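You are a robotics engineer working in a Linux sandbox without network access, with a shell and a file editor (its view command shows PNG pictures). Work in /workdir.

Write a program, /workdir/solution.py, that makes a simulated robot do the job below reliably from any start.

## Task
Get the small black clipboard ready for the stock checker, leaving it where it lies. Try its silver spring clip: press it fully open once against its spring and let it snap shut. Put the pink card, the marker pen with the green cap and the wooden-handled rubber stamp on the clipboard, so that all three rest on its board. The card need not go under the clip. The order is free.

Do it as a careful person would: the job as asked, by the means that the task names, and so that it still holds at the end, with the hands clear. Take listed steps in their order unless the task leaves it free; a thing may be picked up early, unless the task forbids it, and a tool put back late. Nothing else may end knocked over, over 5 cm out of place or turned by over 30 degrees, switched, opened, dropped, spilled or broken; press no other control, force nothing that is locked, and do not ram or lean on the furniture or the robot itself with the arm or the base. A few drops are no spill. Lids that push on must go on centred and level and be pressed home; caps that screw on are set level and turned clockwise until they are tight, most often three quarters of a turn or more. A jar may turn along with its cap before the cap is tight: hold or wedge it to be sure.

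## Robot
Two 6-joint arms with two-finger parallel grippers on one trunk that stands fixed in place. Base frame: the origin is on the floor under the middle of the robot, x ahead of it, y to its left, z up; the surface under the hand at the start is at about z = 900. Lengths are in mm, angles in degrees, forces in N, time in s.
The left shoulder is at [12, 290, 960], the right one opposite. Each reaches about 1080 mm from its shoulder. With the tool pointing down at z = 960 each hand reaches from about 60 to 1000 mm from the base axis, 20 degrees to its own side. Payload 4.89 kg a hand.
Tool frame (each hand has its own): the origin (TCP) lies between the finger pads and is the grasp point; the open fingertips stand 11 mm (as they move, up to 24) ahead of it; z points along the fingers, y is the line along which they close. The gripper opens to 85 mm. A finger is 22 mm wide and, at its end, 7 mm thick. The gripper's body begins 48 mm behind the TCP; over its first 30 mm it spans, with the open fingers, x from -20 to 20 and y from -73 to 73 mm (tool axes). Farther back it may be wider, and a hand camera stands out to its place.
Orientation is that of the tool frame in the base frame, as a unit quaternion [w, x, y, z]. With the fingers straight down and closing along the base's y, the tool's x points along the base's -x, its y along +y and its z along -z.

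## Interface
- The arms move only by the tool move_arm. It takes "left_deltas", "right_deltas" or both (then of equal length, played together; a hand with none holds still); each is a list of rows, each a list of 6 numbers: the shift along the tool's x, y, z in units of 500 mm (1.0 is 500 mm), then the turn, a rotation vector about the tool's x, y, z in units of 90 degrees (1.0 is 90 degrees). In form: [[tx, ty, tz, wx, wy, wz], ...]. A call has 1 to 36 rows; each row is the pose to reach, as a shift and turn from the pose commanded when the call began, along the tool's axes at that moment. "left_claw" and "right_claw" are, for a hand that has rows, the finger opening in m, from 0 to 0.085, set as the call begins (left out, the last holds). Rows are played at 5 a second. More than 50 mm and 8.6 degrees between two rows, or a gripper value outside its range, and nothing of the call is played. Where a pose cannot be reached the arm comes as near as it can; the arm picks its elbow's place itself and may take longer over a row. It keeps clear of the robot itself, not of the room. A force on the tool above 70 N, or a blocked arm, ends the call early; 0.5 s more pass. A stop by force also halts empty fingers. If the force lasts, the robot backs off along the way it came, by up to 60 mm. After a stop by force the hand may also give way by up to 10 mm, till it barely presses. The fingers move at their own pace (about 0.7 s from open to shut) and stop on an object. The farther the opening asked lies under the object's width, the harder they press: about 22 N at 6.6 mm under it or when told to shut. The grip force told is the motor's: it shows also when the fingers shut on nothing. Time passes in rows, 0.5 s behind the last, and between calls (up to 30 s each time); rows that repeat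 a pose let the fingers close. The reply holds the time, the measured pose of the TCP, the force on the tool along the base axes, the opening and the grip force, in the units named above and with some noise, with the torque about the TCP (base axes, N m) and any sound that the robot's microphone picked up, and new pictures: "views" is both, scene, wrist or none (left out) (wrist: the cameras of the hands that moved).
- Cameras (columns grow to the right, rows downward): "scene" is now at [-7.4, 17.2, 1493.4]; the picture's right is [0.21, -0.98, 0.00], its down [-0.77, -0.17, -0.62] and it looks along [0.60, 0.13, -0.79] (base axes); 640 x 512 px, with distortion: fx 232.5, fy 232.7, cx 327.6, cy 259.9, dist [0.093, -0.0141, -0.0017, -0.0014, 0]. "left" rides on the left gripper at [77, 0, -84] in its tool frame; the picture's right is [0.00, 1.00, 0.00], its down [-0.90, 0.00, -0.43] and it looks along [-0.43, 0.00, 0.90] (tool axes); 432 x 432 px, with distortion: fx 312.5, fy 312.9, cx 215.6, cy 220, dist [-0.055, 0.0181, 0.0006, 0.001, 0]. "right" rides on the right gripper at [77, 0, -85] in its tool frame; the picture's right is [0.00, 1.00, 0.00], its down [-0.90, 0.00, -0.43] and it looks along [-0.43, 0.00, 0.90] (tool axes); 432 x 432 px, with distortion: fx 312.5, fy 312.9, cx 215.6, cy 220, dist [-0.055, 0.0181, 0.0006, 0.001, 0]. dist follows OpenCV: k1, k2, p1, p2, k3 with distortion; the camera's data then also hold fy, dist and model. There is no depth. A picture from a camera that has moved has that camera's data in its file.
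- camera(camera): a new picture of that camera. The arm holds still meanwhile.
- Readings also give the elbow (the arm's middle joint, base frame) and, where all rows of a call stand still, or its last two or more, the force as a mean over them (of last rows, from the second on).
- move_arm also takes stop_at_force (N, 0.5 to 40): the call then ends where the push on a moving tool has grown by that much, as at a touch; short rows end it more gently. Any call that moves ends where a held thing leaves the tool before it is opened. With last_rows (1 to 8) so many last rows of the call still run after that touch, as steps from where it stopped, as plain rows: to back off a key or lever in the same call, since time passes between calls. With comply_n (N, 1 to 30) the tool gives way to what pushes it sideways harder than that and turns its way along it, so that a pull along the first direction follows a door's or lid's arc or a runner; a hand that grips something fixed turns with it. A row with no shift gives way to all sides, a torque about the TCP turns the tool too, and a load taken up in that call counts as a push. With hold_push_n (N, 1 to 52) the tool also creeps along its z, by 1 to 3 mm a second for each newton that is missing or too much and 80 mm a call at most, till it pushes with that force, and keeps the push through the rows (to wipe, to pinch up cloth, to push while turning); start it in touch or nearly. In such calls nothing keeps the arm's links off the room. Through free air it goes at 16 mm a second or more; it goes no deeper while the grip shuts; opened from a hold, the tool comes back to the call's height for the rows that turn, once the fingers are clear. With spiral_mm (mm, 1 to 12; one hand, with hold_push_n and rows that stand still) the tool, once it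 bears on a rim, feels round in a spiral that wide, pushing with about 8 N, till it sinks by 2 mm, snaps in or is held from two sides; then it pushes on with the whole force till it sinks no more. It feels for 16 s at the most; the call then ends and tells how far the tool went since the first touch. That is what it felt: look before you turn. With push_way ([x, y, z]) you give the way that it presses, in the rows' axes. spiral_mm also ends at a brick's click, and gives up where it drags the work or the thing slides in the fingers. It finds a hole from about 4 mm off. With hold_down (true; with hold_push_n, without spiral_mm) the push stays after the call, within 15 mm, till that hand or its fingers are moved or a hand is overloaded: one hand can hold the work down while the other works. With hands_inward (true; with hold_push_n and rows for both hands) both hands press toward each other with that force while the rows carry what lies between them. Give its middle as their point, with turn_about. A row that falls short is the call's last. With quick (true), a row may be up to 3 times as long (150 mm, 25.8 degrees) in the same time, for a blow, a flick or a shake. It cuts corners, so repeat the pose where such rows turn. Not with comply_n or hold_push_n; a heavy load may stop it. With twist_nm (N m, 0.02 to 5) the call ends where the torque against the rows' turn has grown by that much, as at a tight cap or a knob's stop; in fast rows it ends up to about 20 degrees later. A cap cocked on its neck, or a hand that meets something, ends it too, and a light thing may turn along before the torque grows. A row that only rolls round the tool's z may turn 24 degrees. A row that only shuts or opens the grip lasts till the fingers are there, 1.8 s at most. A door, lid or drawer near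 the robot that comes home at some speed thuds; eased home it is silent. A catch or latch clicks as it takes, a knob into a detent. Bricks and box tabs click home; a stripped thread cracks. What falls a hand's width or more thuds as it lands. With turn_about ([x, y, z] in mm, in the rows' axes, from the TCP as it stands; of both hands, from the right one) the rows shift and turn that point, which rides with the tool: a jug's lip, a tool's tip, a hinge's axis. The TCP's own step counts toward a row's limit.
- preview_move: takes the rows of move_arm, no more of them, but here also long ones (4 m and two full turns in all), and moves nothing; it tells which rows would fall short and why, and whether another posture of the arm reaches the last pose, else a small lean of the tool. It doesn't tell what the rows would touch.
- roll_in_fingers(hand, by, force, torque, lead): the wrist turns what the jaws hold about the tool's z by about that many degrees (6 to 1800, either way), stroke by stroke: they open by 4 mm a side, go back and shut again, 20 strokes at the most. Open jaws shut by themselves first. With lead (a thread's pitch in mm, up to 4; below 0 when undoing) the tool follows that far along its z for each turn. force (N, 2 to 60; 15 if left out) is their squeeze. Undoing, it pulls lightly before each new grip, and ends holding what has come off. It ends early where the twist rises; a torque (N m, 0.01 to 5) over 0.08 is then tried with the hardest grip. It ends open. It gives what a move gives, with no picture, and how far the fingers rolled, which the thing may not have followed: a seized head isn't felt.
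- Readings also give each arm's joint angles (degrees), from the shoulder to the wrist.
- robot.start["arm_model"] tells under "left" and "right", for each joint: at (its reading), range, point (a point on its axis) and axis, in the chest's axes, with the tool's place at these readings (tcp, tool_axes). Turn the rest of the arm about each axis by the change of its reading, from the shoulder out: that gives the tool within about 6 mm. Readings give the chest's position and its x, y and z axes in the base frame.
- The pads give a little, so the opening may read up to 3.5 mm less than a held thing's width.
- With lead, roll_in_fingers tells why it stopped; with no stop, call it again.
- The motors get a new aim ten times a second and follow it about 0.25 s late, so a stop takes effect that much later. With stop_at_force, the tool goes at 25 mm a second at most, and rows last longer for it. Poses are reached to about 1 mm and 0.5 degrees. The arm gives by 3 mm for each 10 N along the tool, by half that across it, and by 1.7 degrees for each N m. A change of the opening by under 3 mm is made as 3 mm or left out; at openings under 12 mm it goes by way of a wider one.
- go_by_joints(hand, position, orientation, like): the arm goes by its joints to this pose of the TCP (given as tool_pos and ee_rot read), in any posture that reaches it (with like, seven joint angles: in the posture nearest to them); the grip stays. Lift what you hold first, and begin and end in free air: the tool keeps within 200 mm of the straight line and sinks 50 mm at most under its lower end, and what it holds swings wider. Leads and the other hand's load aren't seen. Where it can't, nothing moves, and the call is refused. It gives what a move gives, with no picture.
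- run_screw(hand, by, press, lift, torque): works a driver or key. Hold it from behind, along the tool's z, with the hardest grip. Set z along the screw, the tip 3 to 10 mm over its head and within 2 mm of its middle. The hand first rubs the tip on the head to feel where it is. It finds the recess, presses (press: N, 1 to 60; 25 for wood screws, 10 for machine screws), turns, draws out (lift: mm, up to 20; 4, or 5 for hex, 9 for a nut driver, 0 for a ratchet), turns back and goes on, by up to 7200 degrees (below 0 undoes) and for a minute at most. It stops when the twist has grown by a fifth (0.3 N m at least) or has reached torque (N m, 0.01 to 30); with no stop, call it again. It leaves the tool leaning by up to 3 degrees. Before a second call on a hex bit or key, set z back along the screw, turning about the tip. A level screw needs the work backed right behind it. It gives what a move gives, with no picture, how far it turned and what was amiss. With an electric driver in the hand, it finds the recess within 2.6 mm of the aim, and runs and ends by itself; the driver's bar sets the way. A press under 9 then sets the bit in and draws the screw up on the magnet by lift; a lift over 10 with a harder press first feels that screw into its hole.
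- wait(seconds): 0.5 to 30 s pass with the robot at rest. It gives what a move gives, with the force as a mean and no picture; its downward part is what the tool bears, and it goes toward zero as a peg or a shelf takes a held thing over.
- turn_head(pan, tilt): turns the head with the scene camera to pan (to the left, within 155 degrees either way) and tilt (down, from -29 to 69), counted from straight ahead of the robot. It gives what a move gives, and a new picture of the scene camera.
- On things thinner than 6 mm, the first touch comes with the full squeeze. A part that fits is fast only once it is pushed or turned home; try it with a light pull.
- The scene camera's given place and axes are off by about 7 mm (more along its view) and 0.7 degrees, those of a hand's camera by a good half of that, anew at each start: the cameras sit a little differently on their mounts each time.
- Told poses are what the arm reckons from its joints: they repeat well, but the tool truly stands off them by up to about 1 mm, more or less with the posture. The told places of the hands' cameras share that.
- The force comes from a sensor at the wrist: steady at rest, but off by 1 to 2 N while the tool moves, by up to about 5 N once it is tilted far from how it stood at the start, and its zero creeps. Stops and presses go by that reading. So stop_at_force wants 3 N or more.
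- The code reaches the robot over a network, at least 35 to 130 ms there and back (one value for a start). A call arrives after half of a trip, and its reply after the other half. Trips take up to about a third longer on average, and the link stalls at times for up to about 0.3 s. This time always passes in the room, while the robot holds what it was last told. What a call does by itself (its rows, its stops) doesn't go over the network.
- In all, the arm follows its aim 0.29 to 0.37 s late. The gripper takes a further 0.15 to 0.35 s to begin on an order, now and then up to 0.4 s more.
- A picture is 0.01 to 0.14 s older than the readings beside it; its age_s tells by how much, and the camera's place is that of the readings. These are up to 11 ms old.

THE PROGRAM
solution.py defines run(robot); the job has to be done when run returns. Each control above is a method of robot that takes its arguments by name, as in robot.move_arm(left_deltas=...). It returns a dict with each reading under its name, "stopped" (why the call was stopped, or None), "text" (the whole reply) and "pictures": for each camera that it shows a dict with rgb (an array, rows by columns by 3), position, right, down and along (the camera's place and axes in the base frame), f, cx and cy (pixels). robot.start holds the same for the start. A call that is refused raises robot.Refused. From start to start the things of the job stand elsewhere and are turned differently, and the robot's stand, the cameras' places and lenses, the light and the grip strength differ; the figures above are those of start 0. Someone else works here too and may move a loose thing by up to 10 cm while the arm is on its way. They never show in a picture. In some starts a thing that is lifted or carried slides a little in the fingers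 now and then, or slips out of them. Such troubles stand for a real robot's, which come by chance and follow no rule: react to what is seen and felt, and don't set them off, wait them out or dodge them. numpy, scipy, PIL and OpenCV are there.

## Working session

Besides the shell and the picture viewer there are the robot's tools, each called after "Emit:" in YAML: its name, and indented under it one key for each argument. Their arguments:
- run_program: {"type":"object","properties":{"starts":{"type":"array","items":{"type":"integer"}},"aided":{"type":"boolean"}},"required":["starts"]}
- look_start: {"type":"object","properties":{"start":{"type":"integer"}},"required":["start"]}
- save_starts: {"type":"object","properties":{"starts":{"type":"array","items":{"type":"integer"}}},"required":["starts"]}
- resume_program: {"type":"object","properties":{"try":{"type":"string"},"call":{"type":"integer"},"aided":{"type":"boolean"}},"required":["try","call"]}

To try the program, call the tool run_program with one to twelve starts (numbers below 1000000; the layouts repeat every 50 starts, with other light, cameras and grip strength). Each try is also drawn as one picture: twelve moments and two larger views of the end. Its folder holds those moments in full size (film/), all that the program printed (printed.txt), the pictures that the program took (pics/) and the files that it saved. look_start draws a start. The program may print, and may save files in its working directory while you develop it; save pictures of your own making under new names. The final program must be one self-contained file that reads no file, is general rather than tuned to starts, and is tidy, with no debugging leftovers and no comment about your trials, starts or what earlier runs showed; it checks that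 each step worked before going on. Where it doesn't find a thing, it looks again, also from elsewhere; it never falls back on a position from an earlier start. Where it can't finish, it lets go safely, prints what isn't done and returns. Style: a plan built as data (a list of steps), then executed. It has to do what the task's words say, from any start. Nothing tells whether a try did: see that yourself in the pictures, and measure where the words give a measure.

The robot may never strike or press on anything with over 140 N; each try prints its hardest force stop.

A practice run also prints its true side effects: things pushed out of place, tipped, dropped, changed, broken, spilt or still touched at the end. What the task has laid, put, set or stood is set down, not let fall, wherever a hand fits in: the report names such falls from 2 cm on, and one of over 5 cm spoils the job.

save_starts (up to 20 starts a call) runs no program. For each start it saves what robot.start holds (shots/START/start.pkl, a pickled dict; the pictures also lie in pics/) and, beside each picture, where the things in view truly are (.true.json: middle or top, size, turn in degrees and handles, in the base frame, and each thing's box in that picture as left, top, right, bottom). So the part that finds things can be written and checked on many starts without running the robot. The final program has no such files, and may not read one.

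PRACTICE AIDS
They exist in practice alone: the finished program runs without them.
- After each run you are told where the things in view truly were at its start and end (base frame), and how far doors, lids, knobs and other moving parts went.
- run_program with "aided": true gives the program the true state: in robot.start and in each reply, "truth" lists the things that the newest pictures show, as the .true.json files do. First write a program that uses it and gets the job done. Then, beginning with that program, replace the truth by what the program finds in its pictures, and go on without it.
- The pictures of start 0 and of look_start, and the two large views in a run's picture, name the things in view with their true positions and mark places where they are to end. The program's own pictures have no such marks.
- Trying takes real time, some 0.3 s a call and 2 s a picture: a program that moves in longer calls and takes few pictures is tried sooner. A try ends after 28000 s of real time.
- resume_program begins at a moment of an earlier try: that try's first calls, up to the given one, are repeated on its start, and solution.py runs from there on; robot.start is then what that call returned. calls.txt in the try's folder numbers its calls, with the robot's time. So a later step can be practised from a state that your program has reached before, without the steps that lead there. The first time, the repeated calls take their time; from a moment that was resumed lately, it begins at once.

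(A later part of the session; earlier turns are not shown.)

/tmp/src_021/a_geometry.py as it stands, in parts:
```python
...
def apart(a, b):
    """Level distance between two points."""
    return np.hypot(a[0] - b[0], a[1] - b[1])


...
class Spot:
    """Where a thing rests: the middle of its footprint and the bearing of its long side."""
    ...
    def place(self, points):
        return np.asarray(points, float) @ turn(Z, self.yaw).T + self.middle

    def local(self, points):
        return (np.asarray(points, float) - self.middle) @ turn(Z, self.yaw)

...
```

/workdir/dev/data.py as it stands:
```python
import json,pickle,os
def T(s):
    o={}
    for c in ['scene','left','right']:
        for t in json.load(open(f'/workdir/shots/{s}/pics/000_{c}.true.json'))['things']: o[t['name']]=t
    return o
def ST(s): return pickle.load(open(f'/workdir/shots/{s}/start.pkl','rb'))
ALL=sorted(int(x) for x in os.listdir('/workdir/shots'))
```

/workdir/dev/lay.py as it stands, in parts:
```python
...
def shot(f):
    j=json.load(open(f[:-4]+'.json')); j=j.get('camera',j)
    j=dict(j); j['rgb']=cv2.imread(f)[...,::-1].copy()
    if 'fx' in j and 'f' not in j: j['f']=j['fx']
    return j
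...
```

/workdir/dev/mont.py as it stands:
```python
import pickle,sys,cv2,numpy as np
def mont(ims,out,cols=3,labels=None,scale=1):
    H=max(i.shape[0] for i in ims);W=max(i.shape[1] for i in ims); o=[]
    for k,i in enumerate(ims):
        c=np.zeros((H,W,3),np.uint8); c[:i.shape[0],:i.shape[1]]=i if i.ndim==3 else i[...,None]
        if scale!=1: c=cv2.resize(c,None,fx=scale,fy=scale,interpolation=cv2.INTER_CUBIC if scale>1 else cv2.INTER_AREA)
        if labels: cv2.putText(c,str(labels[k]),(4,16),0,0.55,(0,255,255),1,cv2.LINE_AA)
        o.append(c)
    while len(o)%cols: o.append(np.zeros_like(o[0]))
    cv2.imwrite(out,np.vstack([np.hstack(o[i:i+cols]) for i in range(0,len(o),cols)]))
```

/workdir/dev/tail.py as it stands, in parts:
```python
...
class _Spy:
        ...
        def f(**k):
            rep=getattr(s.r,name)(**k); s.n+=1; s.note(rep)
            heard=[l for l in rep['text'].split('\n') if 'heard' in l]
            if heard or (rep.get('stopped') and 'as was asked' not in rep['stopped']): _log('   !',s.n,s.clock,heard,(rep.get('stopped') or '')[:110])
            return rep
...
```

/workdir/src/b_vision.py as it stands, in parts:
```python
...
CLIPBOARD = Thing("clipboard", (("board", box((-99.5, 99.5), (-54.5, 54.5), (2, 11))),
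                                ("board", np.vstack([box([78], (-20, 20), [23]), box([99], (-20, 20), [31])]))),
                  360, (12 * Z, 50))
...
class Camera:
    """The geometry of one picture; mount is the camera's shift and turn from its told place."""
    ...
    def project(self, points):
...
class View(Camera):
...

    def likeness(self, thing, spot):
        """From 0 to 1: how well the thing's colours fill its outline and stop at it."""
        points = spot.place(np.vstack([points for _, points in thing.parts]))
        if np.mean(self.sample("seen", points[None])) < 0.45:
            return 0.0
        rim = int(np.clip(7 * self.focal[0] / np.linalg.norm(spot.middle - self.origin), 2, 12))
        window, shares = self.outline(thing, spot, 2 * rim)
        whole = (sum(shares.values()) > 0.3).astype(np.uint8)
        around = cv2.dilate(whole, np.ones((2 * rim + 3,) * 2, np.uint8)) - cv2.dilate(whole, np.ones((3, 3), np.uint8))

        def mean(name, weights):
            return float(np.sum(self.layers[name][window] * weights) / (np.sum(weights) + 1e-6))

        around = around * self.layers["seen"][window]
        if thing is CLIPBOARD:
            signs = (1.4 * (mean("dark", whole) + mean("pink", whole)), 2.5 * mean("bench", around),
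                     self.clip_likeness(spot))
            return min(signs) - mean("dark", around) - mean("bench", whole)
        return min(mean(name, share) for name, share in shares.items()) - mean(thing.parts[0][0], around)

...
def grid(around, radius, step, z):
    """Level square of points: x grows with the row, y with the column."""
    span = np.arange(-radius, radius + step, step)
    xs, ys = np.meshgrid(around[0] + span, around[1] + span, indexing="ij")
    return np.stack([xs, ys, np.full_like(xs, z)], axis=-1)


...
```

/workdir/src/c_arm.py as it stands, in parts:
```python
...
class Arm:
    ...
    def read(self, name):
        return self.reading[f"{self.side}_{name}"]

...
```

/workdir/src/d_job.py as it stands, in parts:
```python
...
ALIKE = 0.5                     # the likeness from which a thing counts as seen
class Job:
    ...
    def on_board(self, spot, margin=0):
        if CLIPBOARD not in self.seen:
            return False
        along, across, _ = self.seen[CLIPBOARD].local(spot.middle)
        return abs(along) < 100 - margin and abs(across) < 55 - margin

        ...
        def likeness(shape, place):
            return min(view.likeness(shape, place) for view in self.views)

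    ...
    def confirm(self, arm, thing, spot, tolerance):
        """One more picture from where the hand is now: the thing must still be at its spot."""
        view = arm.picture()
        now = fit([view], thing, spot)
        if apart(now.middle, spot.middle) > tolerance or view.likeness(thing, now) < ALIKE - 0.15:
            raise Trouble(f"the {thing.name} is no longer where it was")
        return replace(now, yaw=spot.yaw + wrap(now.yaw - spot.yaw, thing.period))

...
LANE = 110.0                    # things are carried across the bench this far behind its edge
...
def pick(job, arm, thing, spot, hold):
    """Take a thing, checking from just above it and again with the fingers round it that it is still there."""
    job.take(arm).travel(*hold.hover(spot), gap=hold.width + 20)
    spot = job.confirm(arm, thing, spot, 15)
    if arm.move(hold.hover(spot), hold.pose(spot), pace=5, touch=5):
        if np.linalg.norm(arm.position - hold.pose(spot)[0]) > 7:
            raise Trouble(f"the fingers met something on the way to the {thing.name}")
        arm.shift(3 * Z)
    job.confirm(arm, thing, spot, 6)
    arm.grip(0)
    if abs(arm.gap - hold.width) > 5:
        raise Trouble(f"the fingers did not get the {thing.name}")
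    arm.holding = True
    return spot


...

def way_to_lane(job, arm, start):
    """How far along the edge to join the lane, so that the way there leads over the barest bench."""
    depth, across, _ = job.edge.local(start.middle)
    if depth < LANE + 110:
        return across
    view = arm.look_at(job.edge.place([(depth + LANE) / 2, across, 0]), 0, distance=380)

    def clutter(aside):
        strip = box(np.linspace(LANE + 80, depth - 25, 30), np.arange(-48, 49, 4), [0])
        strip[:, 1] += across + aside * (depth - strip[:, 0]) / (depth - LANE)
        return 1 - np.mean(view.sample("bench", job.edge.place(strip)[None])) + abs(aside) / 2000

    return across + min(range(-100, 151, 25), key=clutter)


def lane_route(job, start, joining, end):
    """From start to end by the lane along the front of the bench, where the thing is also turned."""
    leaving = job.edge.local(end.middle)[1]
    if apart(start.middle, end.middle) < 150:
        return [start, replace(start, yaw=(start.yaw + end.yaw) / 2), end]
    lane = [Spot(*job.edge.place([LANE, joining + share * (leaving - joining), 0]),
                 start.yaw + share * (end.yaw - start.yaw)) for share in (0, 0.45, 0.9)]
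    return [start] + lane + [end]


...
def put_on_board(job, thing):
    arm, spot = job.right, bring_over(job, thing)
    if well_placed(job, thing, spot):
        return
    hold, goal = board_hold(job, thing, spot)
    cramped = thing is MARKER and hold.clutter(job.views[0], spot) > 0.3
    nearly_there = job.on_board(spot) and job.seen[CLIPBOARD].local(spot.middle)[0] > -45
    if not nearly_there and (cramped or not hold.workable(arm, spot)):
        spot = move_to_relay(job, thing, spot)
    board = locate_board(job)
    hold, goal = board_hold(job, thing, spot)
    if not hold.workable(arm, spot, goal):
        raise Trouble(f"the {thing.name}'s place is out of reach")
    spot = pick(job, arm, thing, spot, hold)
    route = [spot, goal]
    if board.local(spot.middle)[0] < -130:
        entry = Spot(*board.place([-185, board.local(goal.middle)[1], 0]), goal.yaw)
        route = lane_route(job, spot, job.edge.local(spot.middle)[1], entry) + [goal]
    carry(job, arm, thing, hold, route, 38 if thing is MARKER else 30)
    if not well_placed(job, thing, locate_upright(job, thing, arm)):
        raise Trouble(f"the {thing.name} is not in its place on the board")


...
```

```bash
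cd /workdir && ls runs/028_start76 runs/028_start76/pics | head -120; cat runs/028_start76/calls.txt | sed -n 178,232p | cut -c1-200; cat dev/tail.py; cat dev/build.sh; cat dev/drop2.py
```

```text
runs/028_start76:
calls.txt
film
film.png
log.txt
pics
printed.txt
solution.py

runs/028_start76/pics:
000_left.json
000_left.png
000_right.json
000_right.png
000_scene.json
000_scene.png
004_scene.json
004_scene.png
006_right.json
006_right.png
009_scene.json
009_scene.png
011_left.json
011_left.png
014_left.json
014_left.png
016_left.json
016_left.png
019_left.json
019_left.png
021_left.json
021_left.png
024_left.json
024_left.png
026_left.json
026_left.png
029_scene.json
029_scene.png
031_right.json
031_right.png
034_right.json
034_right.png
036_right.json
036_right.png
039_right.json
039_right.png
041_right.json
041_right.png
043_right.json
043_right.png
046_right.json
046_right.png
048_scene.json
048_scene.png
050_right.json
050_right.png
053_right.json
053_right.png
055_right.json
055_right.png
058_right.json
058_right.png
060_right.json
060_right.png
063_right.json
063_right.png
065_right.json
065_right.png
069_right.json
069_right.png
083_right.json
083_right.png
086_right.json
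086_right.png
089_right.json
089_right.png
100_right.json
100_right.png
103_right.json
103_right.png
124_right.json
124_right.png
126_right.json
126_right.png
128_right.json
128_right.png
131_right.json
131_right.png
140_right.json
140_right.png
143_right.json
143_right.png
145_scene.json
145_scene.png
147_left.json
147_left.png
149_left.json
149_left.png
151_left.json
151_left.png
154_left.json
154_left.png
157_left.json
157_left.png
159_left.json
159_left.png
172_right.json
172_right.png
174_right.json
174_right.png
177_left.json
177_left.png
179_left.json
179_left.png
182_left.json
182_left.png
185_left.json
185_left.png
187_left.json
187_left.png
178 358.0 s move_arm
179 360.3 s move_arm
180 361.4 s wait
181 363.0 s move_arm
182 364.7 s move_arm
183 364.7 s camera
184 367.4 s move_arm
185 367.4 s camera
186 369.4 s move_arm
187 369.5 s camera
188 370.9 s move_arm
189 371.0 s camera
190 372.7 s move_arm
191 376.7 s move_arm
192 376.8 s camera
193 380.7 s move_arm
194 380.8 s camera
195 381.9 s wait
196 384.0 s move_arm
197 386.3 s move_arm
198 386.3 s camera
199 389.0 s move_arm
200 389.0 s camera
201 391.0 s move_arm
202 391.1 s camera
203 392.5 s move_arm
204 392.6 s camera
205 394.7 s move_arm
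206 398.7 s move_arm
207 398.7 s camera
208 402.8 s move_arm
209 402.9 s camera
210 404.0 s wait
211 406.1 s move_arm
212 407.9 s move_arm
213 408.0 s camera
214 410.6 s move_arm
215 410.7 s camera
216 412.9 s move_arm
217 413.0 s camera
218 414.5 s move_arm
219 414.6 s camera
220 416.3 s move_arm
221 419.8 s move_arm
222 419.8 s camera
223 423.5 s move_arm
224 423.6 s camera
225 426.1 s move_arm
226 427.6 s move_arm
227 431.8 s move_arm
228 436.4 s move_arm
229 438.6 s move_arm
230 440.7 s move_arm
231 442.4 s move_arm
232 444.0 s move_arm


# ======== development wrapper
import time as _t, traceback as _tb, pickle as _pk, builtins as _b
np.set_printoptions(precision=1, suppress=True, linewidth=200)
_LOG=open('log.txt','w')
def _log(*a): _b.print(*a,file=_LOG,flush=True)
def print(*a): _b.print(*a); _log('##',*a)
_TR={}
class _Spy:
    def __init__(s,r): s.r=r; s.start=r.start; s.Refused=r.Refused; s.n=0; s.clock=0; s.note(r.start)
    def note(s,rep):
        for t in rep.get('truth') or []:
            if t['centre'][1]<600: _TR[t['name']]=t
        s.clock=rep.get('clock',s.clock)
    def __getattr__(s,name):
        def f(**k):
            rep=getattr(s.r,name)(**k); s.n+=1; s.note(rep)
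            heard=[l for l in rep['text'].split('\n') if 'heard' in l]
            if heard or (rep.get('stopped') and 'as was asked' not in rep['stopped']): _log('   !',s.n,s.clock,heard,(rep.get('stopped') or '')[:110])
            return rep
        return f
def _true(th):
    n={'card':'index card','clipboard':'small clipboard','marker':'marker pen'}.get(th.name,'rubber stamp'); t=_TR.get(n)
    if th.name=='fallen stamp': return None
    if not t: return None
    c=np.array(t['centre'],float); z=t['foot_top_z'][0]
    if n=='marker pen':
        d=c-np.array(_TR['marker cap']['centre']); c=c-7.3*d/np.linalg.norm(d); return Spot(c[0],c[1],z,bearing(d))
    return Spot(c[0],c[1],z,t['yaw']+(90 if n=='small clipboard' else 0))
def _s(sp): return 'None' if sp is None else f'({sp.x:.1f},{sp.y:.1f},{sp.z:.1f},{sp.yaw:.1f})'
def _err(th,sp):
    t=_true(th)
    return '' if t is None or sp is None else f'err({sp.x-t.x:.1f},{sp.y-t.y:.1f},{sp.z-t.z:.1f},{wrap(sp.yaw-t.yaw,th.period):.1f})'
_R=[None]
_measure=Job.measure
def _m(s,th,g):
    sp=_measure(s,th,g); _log('  ',_R[0].n,'measure',th.name,_s(sp),[round(v.likeness(th,sp or g),2) for v in s.views],_err(th,sp)); return sp
Job.measure=_m
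_fit=fit
def fit(views,th,sp,free_height=False):
    r=_fit(views,th,sp,free_height); who=__import__('sys')._getframe(1).f_code.co_name
    if who in('confirm',): _log('  ',_R[0].n,who,th.name,'d',(r.middle-sp.middle)[:2],round(wrap(r.yaw-sp.yaw,th.period),1),round(views[0].likeness(th,r),2),_err(th,r))
    return r
_ls=least_squares
def least_squares(f,x0,**k):
    r=_ls(f,x0,**k)
    if len(x0)==9: _log('   calib',np.round(r.x,2).tolist(),'n',len(r.fun),'max res',round(np.abs(r.fun[:-6]).max(),1))
    return r
_fe=front_edge
def front_edge(*a):
    r=_fe(*a); _log('   edge',_s(r)); return r
_fs=Job.free_spot
def _f(s,*a,**k):
    r=_fs(s,*a,**k); _log('   free',a[1],r); return r
Job.free_spot=_f
_press=Arm.press
def _p(s,d):
    _press(s,d); _log('     press',d,s.position,s.read('wrist_force'))
Arm.press=_p
_grip=Arm.grip
def _g(s,d):
    _grip(s,d); _log('    ',_R[0].n,'grip',round(d),s.position,s.gap,s.read('grasp_force'))
Arm.grip=_g
_wl=way_to_lane
def way_to_lane(job,arm,st):
    r=_wl(job,arm,st); _log('   lane aside',round(r-job.edge.local(st.middle)[1])); return r
_cl=Hold.clutter
def _c(s,v,sp):
    r=_cl(s,v,sp); _log('   clutter',round(s.point[0]),round(r,2)); return r
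Hold.clutter=_c
_perform=perform
def perform(job,step):
    _log(_R[0].n,_R[0].clock,step.name); return _perform(job,step)
_run=run
def run(robot):
    _R[0]=_Spy(robot)
    try: _run(_R[0])
    except Exception: _log(_tb.format_exc()); raise
    _log('end',_R[0].n,_R[0].clock,'cpu',round(_t.process_time()))
cd /workdir; cat src/a_geometry.py src/b_vision.py src/c_arm.py src/d_job.py > solution.py; [ "$1" = final ] || cat dev/tail.py >> solution.py; python3 -m py_compile solution.py; rm -rf __pycache__


# ======== recovery test: deliberate drops
_CASES=%s
_case=[None]; _dropped=set()
_ease=ease_card_down
def ease_card_down(job,slot):
    u=_case[0][0]
    if u is None or CARD in _dropped: return _ease(job,slot)
    _dropped.add(CARD); arm=job.right; ax=attitude(slot.yaw,68,90)
    far=lambda a,h:(slot.place([CARD_LENGTH/2+a,0,h])-CARD_LENGTH*ax[:,2],ax)
    ob=at_height(arm.position+75*arm.axes[:,2],far(0,10)[0][2])
    arm.move((ob,attitude(bearing(arm.axes[:,2]),68,90)),far(min(u,-125),10),far(u,10),pace=15,spin=4)
    job.seen[CARD]=Spot(*at_height(arm.position+55*arm.axes[:,2],BENCH),slot.yaw)
    arm.holding=False; arm.play([(arm.position,arm.axes)]*3,40); arm.play([(arm.position-45*heading(slot.yaw),arm.axes)]*2,40,quick=True); arm.grip(0)
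    raise Trouble('TEST dropped')
_carry=carry
def carry(job,arm,thing,hold,route,clearance):
    u=_case[0][1 if thing is MARKER else 2]
    if u is not None and thing not in _dropped and arm is job.right and job.on_board(route[-1]):
        _dropped.add(thing); b=job.seen[CLIPBOARD]; h=BENCH+clearance
        at=Spot(*b.place([u,b.local(route[-1].middle)[1],0]),route[-1].yaw)
        arm.move(*(hold.pose(replace(s,z=h)) for s in route[:-1]+[at]),pace=22,spin=5)
        job.seen[thing]=Spot(*at_height(arm.position,route[-1].z),route[-1].yaw); arm.grip(arm.gap+14)
        raise Trouble('TEST dropped')
    return _carry(job,arm,thing,hold,route,clearance)
_run2=run
def run(robot):
    c=[t for t in robot.start['truth'] if t['name']=='rubber stamp'][0]['centre']
    _case[0]=_CASES[int(c[0]),int(c[1])]; _log('case',_case[0]); _run2(robot)
PLAN=[s for s in PLAN if s.action is not try_clip]
```

```bash
cd /workdir && ls runs/028_start76/pics/*.png | sed 's/.*\///' | tail -50 | tr '\n' ' '; cat dev/last.py dev/lay.py | head -60; cat runs/028_start76/printed.txt | tail -30
```

```text
159_left.png 172_right.png 174_right.png 177_left.png 179_left.png 182_left.png 185_left.png 187_left.png 199_right.png 201_right.png 203_right.png 205_right.png 209_right.png 211_right.png 219_right.png 221_right.png 223_right.png 225_right.png 228_right.png 230_right.png 235_right.png 237_right.png 239_right.png 241_right.png 244_right.png 246_right.png 251_right.png 253_right.png 255_right.png 257_right.png 260_right.png 262_right.png 272_right.png 274_right.png 277_right.png 279_right.png 282_right.png 284_right.png 294_right.png 296_right.png 298_right.png 300_right.png 302_right.png 304_right.png 308_right.png 310_right.png 320_right.png 322_right.png 324_right.png 326_right.png import sys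,glob; sys.path.insert(0,'/workdir/dev')
from mont import *
n=int(sys.argv[1]); k=int(sys.argv[2]); sc=float(sys.argv[3]); ds=[f'/workdir/runs/{n:03d}_start{s}' for s in sys.argv[4:]] or sorted(glob.glob(f'/workdir/runs/{n:03d}_*'))
fs=[]
for d in ds: fs+=sorted(glob.glob(d+'/pics/*right.png'))[-k:]
mont([cv2.imread(f) for f in fs],'/workdir/view/a.png',int(1300/(432*sc)),[f.split('/')[-3][9:]+':'+f.split('/')[-1][:3] for f in fs],sc)
import sys,json,glob; sys.path.insert(0,'/workdir/dev')
import numpy as np, cv2
from mont import mont
ns={}
exec(open('/workdir/src/a_geometry.py').read()+open('/workdir/src/b_vision.py').read(),ns)
globals().update(ns)
def shot(f):
    j=json.load(open(f[:-4]+'.json')); j=j.get('camera',j)
    j=dict(j); j['rgb']=cv2.imread(f)[...,::-1].copy()
    if 'fx' in j and 'f' not in j: j['f']=j['fx']
    return j
def run(n): return glob.glob(f'/workdir/runs/{n:03d}_*')[0]
def draw(v,th,sp,col=(0,255,0),im=None,s=2):
    if im is None: im=cv2.resize(v.shot['rgb'][...,::-1],None,fx=s,fy=s,interpolation=cv2.INTER_CUBIC)
    for _,p in th.parts:
        h=cv2.convexHull(np.round((v.project(sp.place(p))+.5)*s).astype(np.int32)); cv2.polylines(im,[h],True,col,1,cv2.LINE_AA)
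    return im
lay the card on the board: TEST dropped
put the marker on the board: TEST dropped
put the marker on the board: the marker is no longer where it was
put the marker on the board: the marker is no longer where it was
Not done: the clip has not been tried
```

View /workdir/runs/028_start76/film.png

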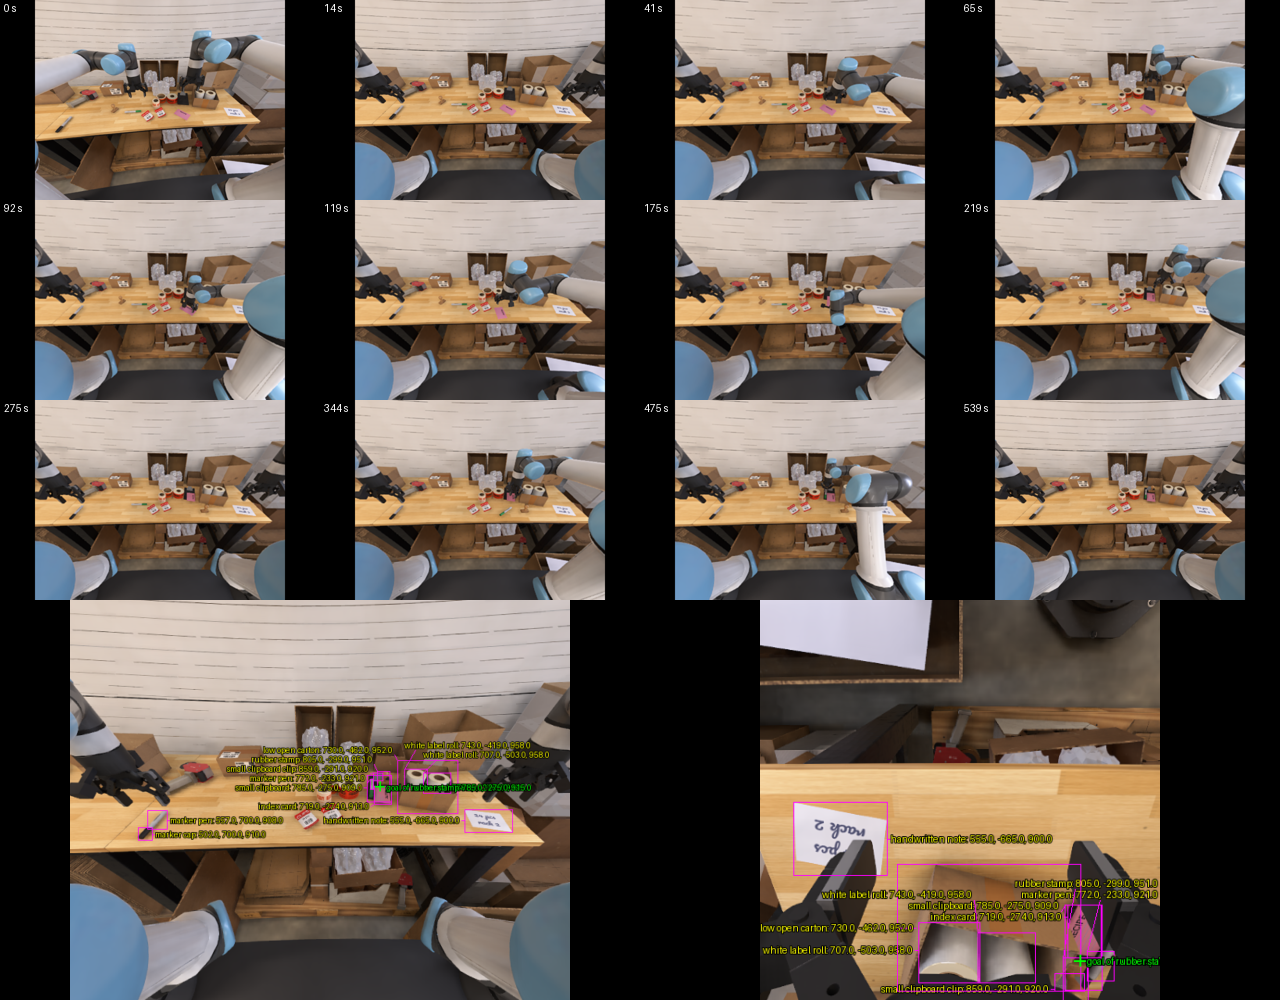

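```bash
cd /workdir && cat > dev/pick.py <<'E'
import sys,glob; sys.path.insert(0,'/workdir/dev')
from mont import *
d='/workdir/runs/'+sys.argv[1]; a,b=int(sys.argv[2]),int(sys.argv[3]); sc=float(sys.argv[4])
fs=[f for f in sorted(glob.glob(d+'/pics/*.png')) if a<=int(f.split('/')[-1][:3])<=b and 'scene' not in f]
mont([cv2.imread(f) for f in fs],'/workdir/view/a.png',int(1300/(432*sc)),[f.split('/')[-1][:-4] for f in fs],sc)
E
python3 dev/pick.py 028_start76 219 279 0.6
```

```text
(no output)
```

View /workdir/view/a.png

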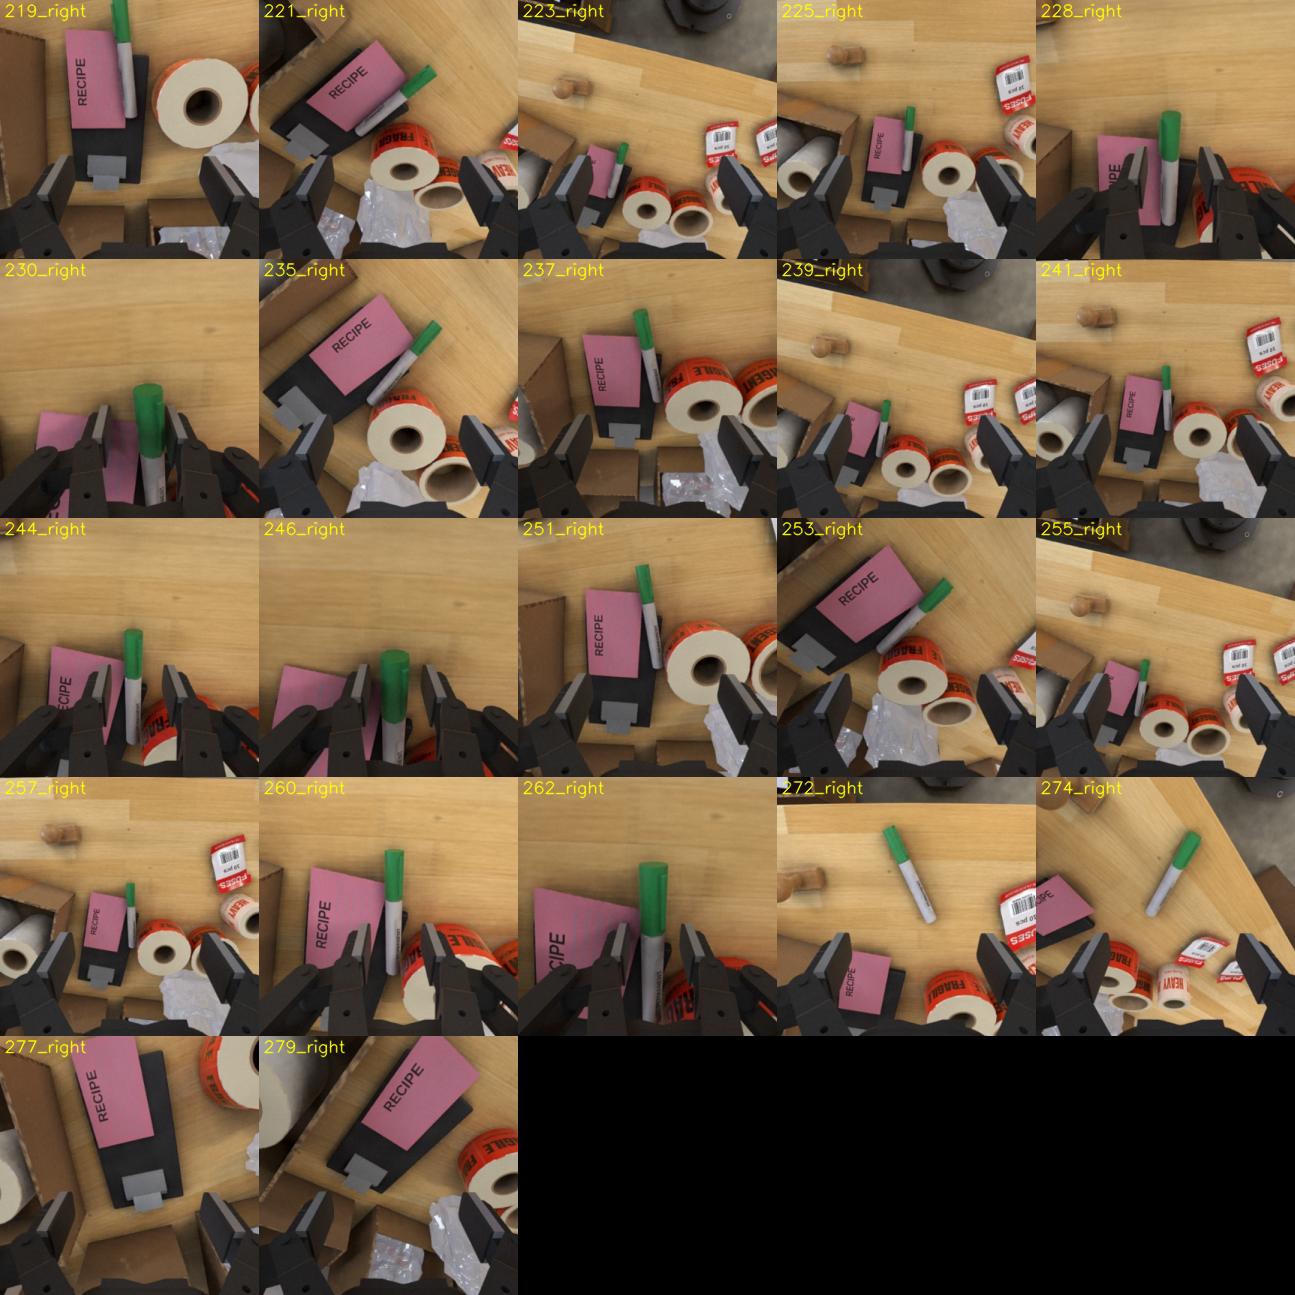

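```bash
cd /workdir && ls runs/028_start76/pics | grep -v png | tail -5; cat runs/028_start76/pics/260_right.json | head -c 1500; echo; cat dev/pairs.py | head -40
```

```text
310_right.json
320_right.json
322_right.json
324_right.json
326_right.json
{"position": [602.8, -219.2, 1083.2], "right": [-0.0354, 0.9993, -0.0047], "down": [0.9018, 0.034, 0.4308], "along": [0.4307, 0.011, -0.9025], "f": 312.5, "cx": 215.6, "cy": 220.0, "fy": 312.9, "dist": [-0.055, 0.0181, 0.0006, 0.001, 0], "model": "radial", "age_s": 0.047}
import sys,re,os,pickle; sys.path.insert(0,'/workdir/dev')
from lay import *
def pairs(d,what):
    log=open(d+'/log.txt').read()
    c=[np.array(eval(m))[:6] for m in re.findall(r'calib (\[.*?\])',log)]
    m={'left':c[0],'right':c[-1]}
    calls=[int(l.split()[0]) for l in open(d+'/calls.txt') if l.split()[-1] in('camera','turn_head') or ' turn_head' in l]
    fs=sorted(glob.glob(d+'/pics/*.png'),key=lambda f:int(os.path.basename(f).split('_')[0]))[3:]
    assert len(fs)==len(calls),(d,len(fs),len(calls))
    want=re.findall(r'^ +(\d+) measure (%s) (\(.*?\)) (\[.*?\]) *(err\(.*\))?'%what,log,re.M)
    P={'left':Palette(),'right':Palette()}; pal={}
    for f in fs:
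        cam=f[:-4].split('_')[-1]
        if cam!='scene':
            P[cam].against_wood(cv2.imread(f)[...,::-1]); pal[f]=(P[cam].share,P[cam].hue,P[cam].light)
    out=[]
    for n,name,sp,lk,err in want:
        two=[f for f,k in zip(fs,calls) if k<=int(n)][-2:]
        out.append((d.split('/')[-1],int(n),name,eval(sp),eval(err[3:]) if err else None,[(f,pal[f],m[f[:-4].split('_')[-1]]) for f in two]))
    return out
def mkviews(e):
    vs=[]
    for f,p,m in e[5]:
        P=Palette(); P.share,P.hue,P.light=9,p[1],p[2]; vs.append(View(shot(f),P,m))
    return vs
if __name__=='__main__':
    A=[]
    for d in sorted(glob.glob('/workdir/runs/02[0-9]_*')): A+=pairs(d,'stamp|fallen stamp')
    pickle.dump(A,open('/tmp/pairs.pkl','wb')); print(len(A))
```

```bash
cd /workdir && cat > /tmp/ortho.py <<'E'
import sys; sys.path.insert(0,'/workdir/dev')
from lay import *
d='/workdir/runs/'+sys.argv[1]; cx,cy=float(sys.argv[2]),float(sys.argv[3]); z=float(sys.argv[4])
ims=[];names=[]
for n in sys.argv[5:]:
    f=glob.glob(d+f'/pics/{int(n):03d}_*.png')[0]; s=shot(f); c=Camera(s)
    pts=grid(np.array([cx,cy,0]),160,1,z)[::-1,::-1]
    im=cv2.remap(s['rgb'][...,::-1].copy(),c.project(pts).astype(np.float32),None,cv2.INTER_LINEAR)
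    cv2.drawMarker(im,(160,160),(255,0,0),cv2.MARKER_CROSS,12,1)
    ims.append(im); names.append(n)
mont(ims,'/workdir/view/a.png',4,names,1.0)
E
python3 /tmp/ortho.py 028_start76 765 -155 958 50 219 235 251 257 260 272 274 277 279 320 324
```

```text
(no output)
```

View /workdir/view/a.png

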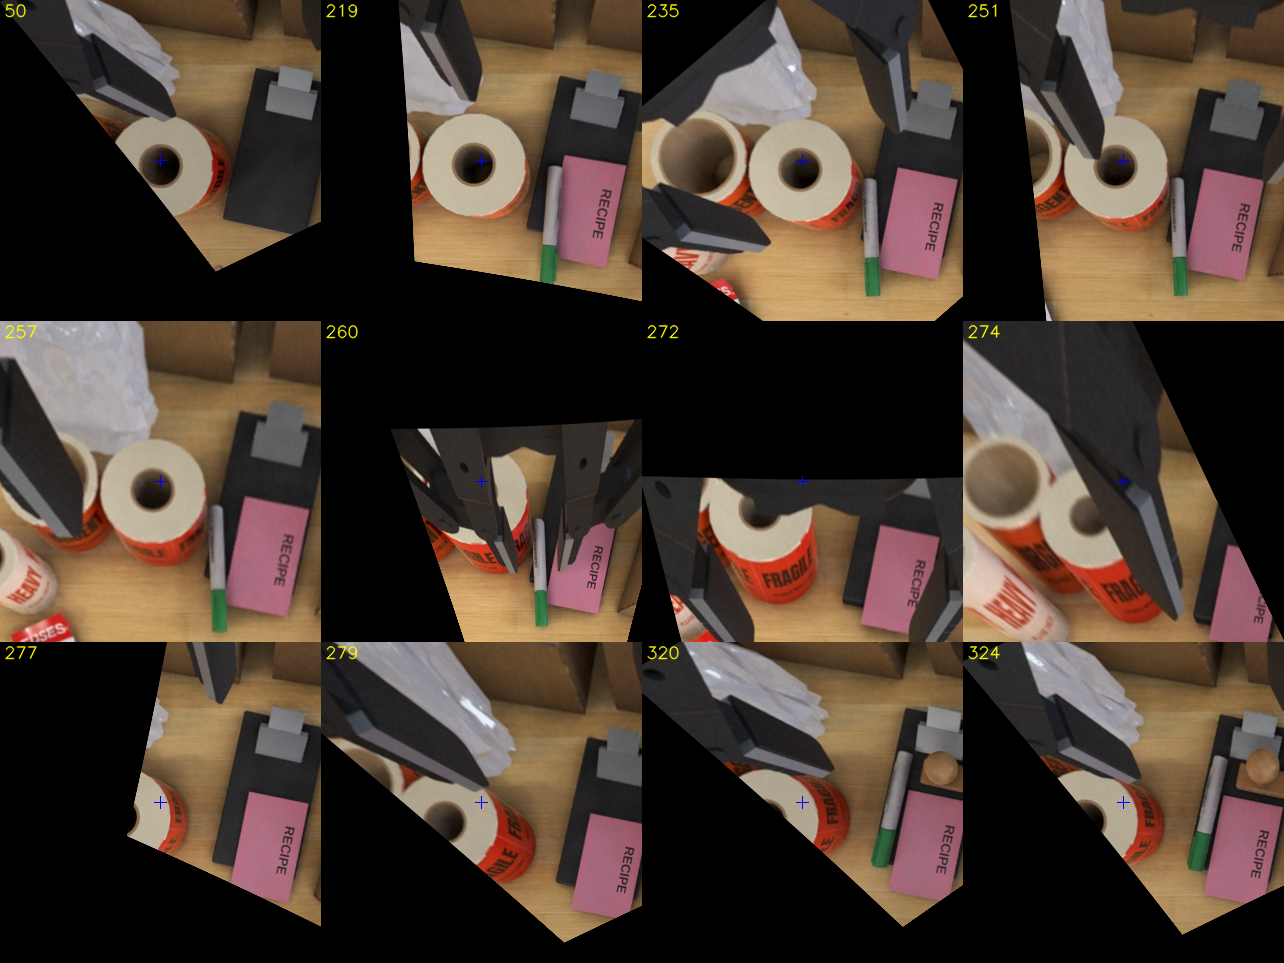

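```bash
cd /workdir && grep -v clutter runs/028_start78/log.txt | sed -n '/put the marker on the board: TEST/,$p' | cut -c1-150 | head -70; ls runs/028_start78/pics/*.png | sed 's/.*\///' | tail -75 | tr '\n' ' '
```

```text
## put the marker on the board: TEST dropped
   168 measure marker (758.0,-196.3,908.0,-26.2) [0.85, 0.79] err(1.4,-1.7,5.0,1.3)
   free [ 592.  -194.2  900. ] [ 592.  -194.2  900. ]
   lane aside 0
   175 confirm marker d [ 4.9 -3.1] -1.5 0.72 err(6.3,-4.7,5.0,-0.2)
   177 confirm marker d [ 4.  -2.1] 0.0 0.3 err(10.2,-6.8,5.0,-0.2)
## put the marker on the board: the marker is no longer where it was
   183 measure marker (758.0,-196.5,907.8,-26.5) [0.86, 0.79] err(1.5,-1.8,4.8,1.0)
   free [ 592.  -194.2  900. ] [ 592.  -194.2  900. ]
   lane aside 75
   190 confirm marker d [ 4.4 -2.9] -1.2 0.73 err(5.9,-4.7,4.8,-0.2)
   192 confirm marker d [ 4.  -2.1] 0.0 0.25 err(9.9,-6.8,4.8,-0.2)
## put the marker on the board: the marker is no longer where it was
   198 measure marker (758.0,-196.6,908.0,-26.2) [0.85, 0.81] err(1.4,-2.0,5.0,1.3)
   free [ 592.  -194.2  900. ] [ 592.  -194.2  900. ]
   lane aside 0
   205 confirm marker d [ 2.8 -1.7] -1.8 0.78 err(4.2,-3.6,5.0,-0.5)
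## put the marker on the board: the fingers met something on the way to the marker
   212 measure marker (757.8,-196.5,908.0,-26.8) [0.85, 0.79] err(1.2,-1.9,5.0,0.8)
   free [ 592.  -194.2  900. ] [ 592.  -194.2  900. ]
   lane aside 0
   219 confirm marker d [ 2.1 -1.3] -1.2 0.81 err(3.4,-3.2,5.0,-0.5)
## put the marker on the board: the fingers met something on the way to the marker
   226 measure marker (757.7,-196.9,909.5,-26.2) [0.85, 0.81] err(1.1,-2.3,6.5,1.3)
   free [ 592.  -194.2  900. ] [ 592.  -194.2  900. ]
   lane aside 0
   233 confirm marker d [ 0.8 -0.1] -1.5 0.84 err(1.9,-2.4,6.5,-0.2)
## put the marker on the board: the fingers met something on the way to the marker
236 438.0 put the stamp on the board
   240 measure stamp (591.4,-350.3,900.0,41.2) [0.95, 0.9] err(0.4,-1.3,0.0,-1.8)
   244 measure clipboard (833.5,-274.8,900.0,-13.5) [0.9, 0.92] err(-1.5,0.2,0.0,-1.5)
   247 confirm stamp d [0.5 1.3] 0.8 0.93 err(1.0,0.0,0.0,-1.0)
   249 confirm stamp d [-0.6 -0.1] 0.2 0.75 err(0.4,-0.1,0.0,-0.8)
     250 grip 0 [ 592.4 -348.8  964. ] 31.3 23.3
     252 grip 45 [ 770.3 -277.8  992.9] 45.7 0.1
## put the stamp on the board: TEST dropped
   258 measure stamp (771.1,-279.6,912.0,76.5) [0.94, 0.81] err(1.1,-0.6,-2.0,-0.5)
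   262 measure clipboard (833.2,-274.7,900.0,-13.5) [0.9, 0.88] err(-1.8,0.3,0.0,-1.5)
   265 confirm stamp d [-1.1  3.1] 2.0 0.94 err(-0.0,2.5,-2.0,1.5)
   267 confirm stamp d [-0.4  0.9] -0.2 0.75 err(-0.4,3.4,-2.0,1.2)
     268 grip 0 [ 769.8 -277.2  976. ] 31.3 22.5
     272 grip 43 [ 858.2 -299.3  973.7] 43.6 0.0
   278 measure stamp (859.2,-302.5,912.0,74.2) [0.83, 0.81] err(1.2,-1.5,0.0,-0.8)
278 512.8 check the board
   282 measure clipboard (833.4,-274.2,900.0,-14.0) [0.91, 0.77] err(-1.6,0.8,0.0,-2.0)
   282 measure card (775.0,-282.4,912.0,-12.2) [0.96, 0.94] err(-1.0,-1.4,0.0,-0.2)
   282 measure marker None [0.85, 0.0] 
   282 measure stamp (858.8,-302.9,912.0,74.5) [0.86, 0.75] err(0.8,-1.9,0.0,-0.5)
   286 measure marker (757.7,-196.4,907.5,-26.5) [0.85, 0.79] err(1.1,-1.8,4.5,1.0)
   free [ 592. -190.  900.] [ 592. -190.  900.]
   lane aside 0
   293 confirm marker d [ 5.1 -3.2] -1.0 0.72 err(6.3,-5.0,4.5,0.0)
   295 confirm marker d [ 3.4 -2.7] -1.0 0.29 err(9.7,-7.7,4.5,-1.0)
## check the board: the marker is no longer where it was
   301 measure clipboard (833.4,-274.4,900.0,-13.5) [0.89, 0.91] err(-1.6,0.6,0.0,-1.5)
   301 measure card (775.3,-282.3,912.0,-12.2) [0.95, 0.96] err(-0.7,-1.3,0.0,-0.2)
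   301 measure marker None [0.0, 0.83] 
   301 measure stamp (859.5,-302.4,912.0,74.8) [0.84, 0.78] err(1.5,-1.4,0.0,-0.2)
   305 measure marker (757.6,-197.0,908.5,-26.2) [0.85, 0.81] err(1.0,-2.4,5.5,1.3)
   free [ 592.  -191.1  900. ] [ 592.  -191.1  900. ]
   lane aside 0
   312 confirm marker d [ 4.4 -2.4] -1.2 0.72 err(5.4,-4.8,5.5,0.0)
   314 confirm marker d [ 2.6 -4.6] -3.0 0.2 err(8.0,-9.4,5.5,-3.0)
## check the board: the marker is no longer where it was
   320 measure clipboard (833.5,-273.2,900.0,-14.5) [0.92, 0.76] err(-1.5,1.8,0.0,-2.5)
   320 measure card (775.3,-282.3,912.0,-12.2) [0.97, 0.94] err(-0.7,-1.3,0.0,-0.2)
   320 measure marker None [0.83, 0.0] 
   320 measure stamp (859.0,-302.7,912.0,74.5) [0.86, 0.74] err(1.0,-1.7,0.0,-0.5)
   324 measure marker (758.2,-196.6,907.5,-26.2) [0.85, 0.79] err(1.6,-2.0,4.5,1.3)
   free [ 592.  -188.2  900. ] [ 592.  -188.2  900. ]
159_left.png 162_left.png 165_left.png 167_left.png 179_right.png 181_right.png 184_right.png 186_right.png 189_right.png 191_right.png 199_right.png 201_right.png 203_right.png 205_right.png 209_right.png 211_right.png 215_right.png 217_right.png 219_right.png 221_right.png 225_right.png 227_right.png 231_right.png 233_right.png 235_right.png 237_right.png 241_right.png 246_right.png 248_right.png 250_right.png 252_right.png 255_right.png 261_right.png 263_right.png 265_right.png 267_right.png 270_right.png 276_right.png 278_right.png 280_right.png 282_right.png 285_right.png 287_right.png 295_right.png 297_right.png 299_right.png 301_right.png 304_right.png 307_right.png 316_right.png 318_right.png 320_right.png 323_right.png 325_right.png 327_right.png 329_right.png 331_right.png 334_right.png 336_right.png 340_right.png 343_right.png 345_right.png 347_right.png 349_right.png 351_right.png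 354_right.png 356_right.png 360_right.png 362_right.png 365_right.png 367_right.png 369_right.png 371_right.png 374_right.png 376_right.png 
```

```bash
cd /workdir && python3 dev/pick.py 028_start78 199 217 0.75
```

```text
(no output)
```

View /workdir/view/a.png

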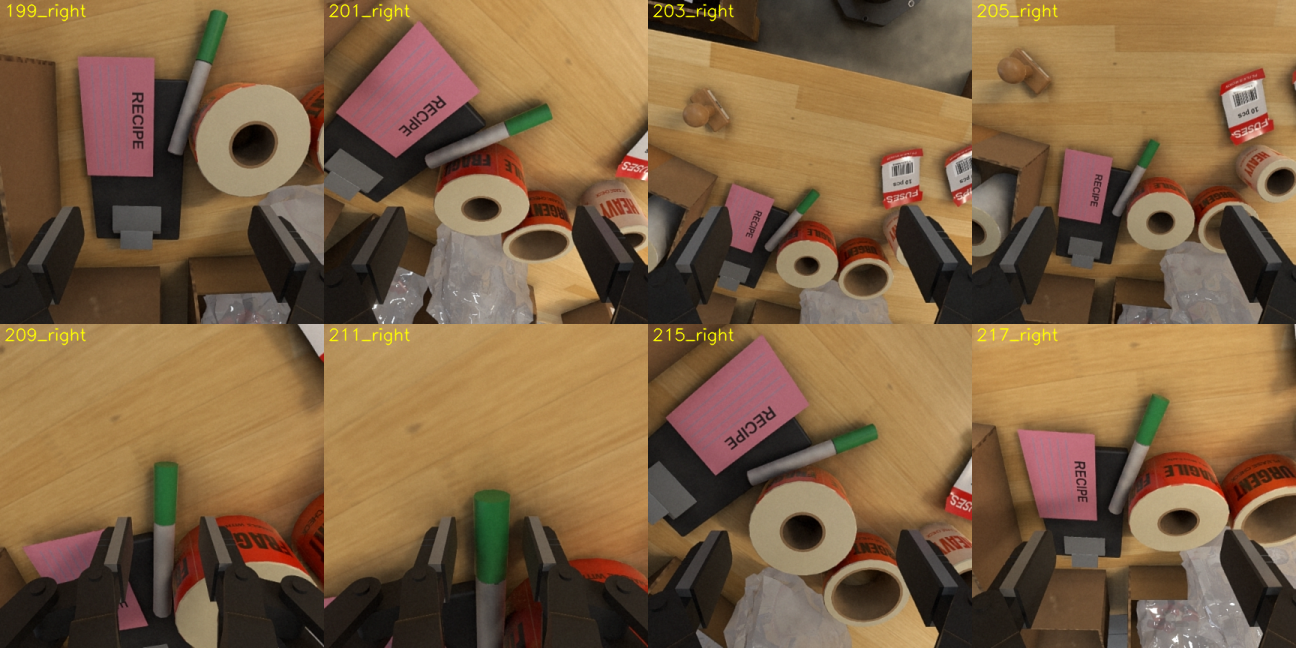

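```bash
cd /workdir && python3 - <<'E'
import re
p='src/b_vision.py'; s=open(p).read()
s=s.replace('''    def likeness(self, thing, spot):
        """From 0 to 1: how well the thing's colours fill its outline and stop at it."""''','''    def likeness(self, thing, spot, combine=min):
        """From 0 to 1: how well the thing's colours, by default the worst of them, fill its outline and stop at it."""''')
s=s.replace('''        return min(mean(name, share) for name, share in shares.items()) - mean(thing.parts[0][0], around)''','''        return combine([mean(name, share) for name, share in shares.items()]) - mean(thing.parts[0][0], around)''')
open(p,'w').write(s)
p='src/d_job.py'; s=open(p).read()
s=s.replace("view.likeness(thing, now) < ALIKE - 0.15","view.likeness(thing, now, np.mean) < ALIKE - 0.15")
s=s.replace("job.confirm(arm, thing, spot, 6)","job.confirm(arm, thing, spot, 8)")
s=s.replace('''def way_to_lane(job, arm, start):
    """How far along the edge to join the lane, so that the way there leads over the barest bench."""
    depth, across, _ = job.edge.local(start.middle)
''','''def clear_of_board(job, spot):
    """Tall things flank the board, so a spot at it is left and reached by this one, straight in front of it."""
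    if not job.on_board(spot, margin=-85):
        return spot
    board = job.seen[CLIPBOARD]
    return Spot(*board.place([-185, board.local(spot.middle)[1], 0]), spot.yaw)


def way_to_lane(job, arm, start):
    """How far along the edge to join the lane, so that the way there leads over the barest bench."""
    depth, across, _ = job.edge.local(clear_of_board(job, start).middle)
''')
s=s.replace('''    leaving = job.edge.local(end.middle)[1]
    if apart(start.middle, end.middle) < 150:
        return [start, replace(start, yaw=(start.yaw + end.yaw) / 2), end]
    lane = [Spot(*job.edge.place([LANE, joining + share * (leaving - joining), 0]),
                 start.yaw + share * (end.yaw - start.yaw)) for share in (0, 0.45, 0.9)]
    return [start] + lane + [end]
''','''    first, last = clear_of_board(job, start), clear_of_board(job, end)
    if apart(first.middle, last.middle) < 150:
        return [start, first, replace(first, yaw=(start.yaw + end.yaw) / 2), last, end]
    leaving = job.edge.local(last.middle)[1]
    lane = [Spot(*job.edge.place([LANE, joining + share * (leaving - joining), 0]),
                 start.yaw + share * (end.yaw - start.yaw)) for share in (0, 0.45, 0.9)]
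    return [start, first, *lane, last, end]
''')
s=s.replace('''        entry = Spot(*board.place([-185, board.local(goal.middle)[1], 0]), goal.yaw)
        route = lane_route(job, spot, job.edge.local(spot.middle)[1], entry) + [goal]
''','''        route = lane_route(job, spot, job.edge.local(spot.middle)[1], goal)
''')
open(p,'w').write(s)
E
grep -n "def put_on_board" -A 22 src/d_job.py; cat dev/mkdrop.py; sed -i 's/round(views\[0\].likeness(th,r),2)/round(views[0].likeness(th,r),2),round(views[0].likeness(th,r,np.mean),2)/' dev/tail.py
```

```text
601:def put_on_board(job, thing):
602-    arm, spot = job.right, bring_over(job, thing)
603-    if well_placed(job, thing, spot):
604-        return
605-    hold, goal = board_hold(job, thing, spot)
606-    cramped = thing is MARKER and hold.clutter(job.views[0], spot) > 0.3
607-    nearly_there = job.on_board(spot) and job.seen[CLIPBOARD].local(spot.middle)[0] > -45
608-    if not nearly_there and (cramped or not hold.workable(arm, spot)):
609-        spot = move_to_relay(job, thing, spot)
610-    board = locate_board(job)
611-    hold, goal = board_hold(job, thing, spot)
612-    if not hold.workable(arm, spot, goal):
613-        raise Trouble(f"the {thing.name}'s place is out of reach")
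614-    spot = pick(job, arm, thing, spot, hold)
615-    route = [spot, goal]
616-    if board.local(spot.middle)[0] < -130:
617-        route = lane_route(job, spot, job.edge.local(spot.middle)[1], goal)
618-    carry(job, arm, thing, hold, route, 38 if thing is MARKER else 30)
619-    if not well_placed(job, thing, locate_upright(job, thing, arm)):
620-        raise Trouble(f"the {thing.name} is not in its place on the board")
621-
622-
623-def check_board(job):
import sys; sys.path.insert(0,'/workdir/dev')
import data,os
cases=eval(sys.argv[1]); C={}
for s,c in cases.items():
    p=data.T(s%50)['rubber stamp']['centre']; C[int(p[0]),int(p[1])]=c
os.system('sh /workdir/dev/build.sh')
open('/workdir/solution.py','a').write(open('/workdir/dev/'+(sys.argv[2] if len(sys.argv)>2 else 'drop2.py')).read()%repr(C))
```

```bash
cd /workdir && python3 dev/mkdrop.py '{76:(None,-85,None),78:(None,-95,None),26:(None,-100,None),5:(None,-90,None),7:(None,-80,None),9:(None,-115,None),11:(None,-135,-150),13:(None,-98,-110),16:(None,-160,None),18:(None,-92,None)}' && tail -5 solution.py
```

```text
_run2=run
def run(robot):
    c=[t for t in robot.start['truth'] if t['name']=='rubber stamp'][0]['centre']
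    _case[0]=_CASES[int(c[0]),int(c[1])]; _log('case',_case[0]); _run2(robot)
PLAN=[s for s in PLAN if s.action is not try_clip]
```

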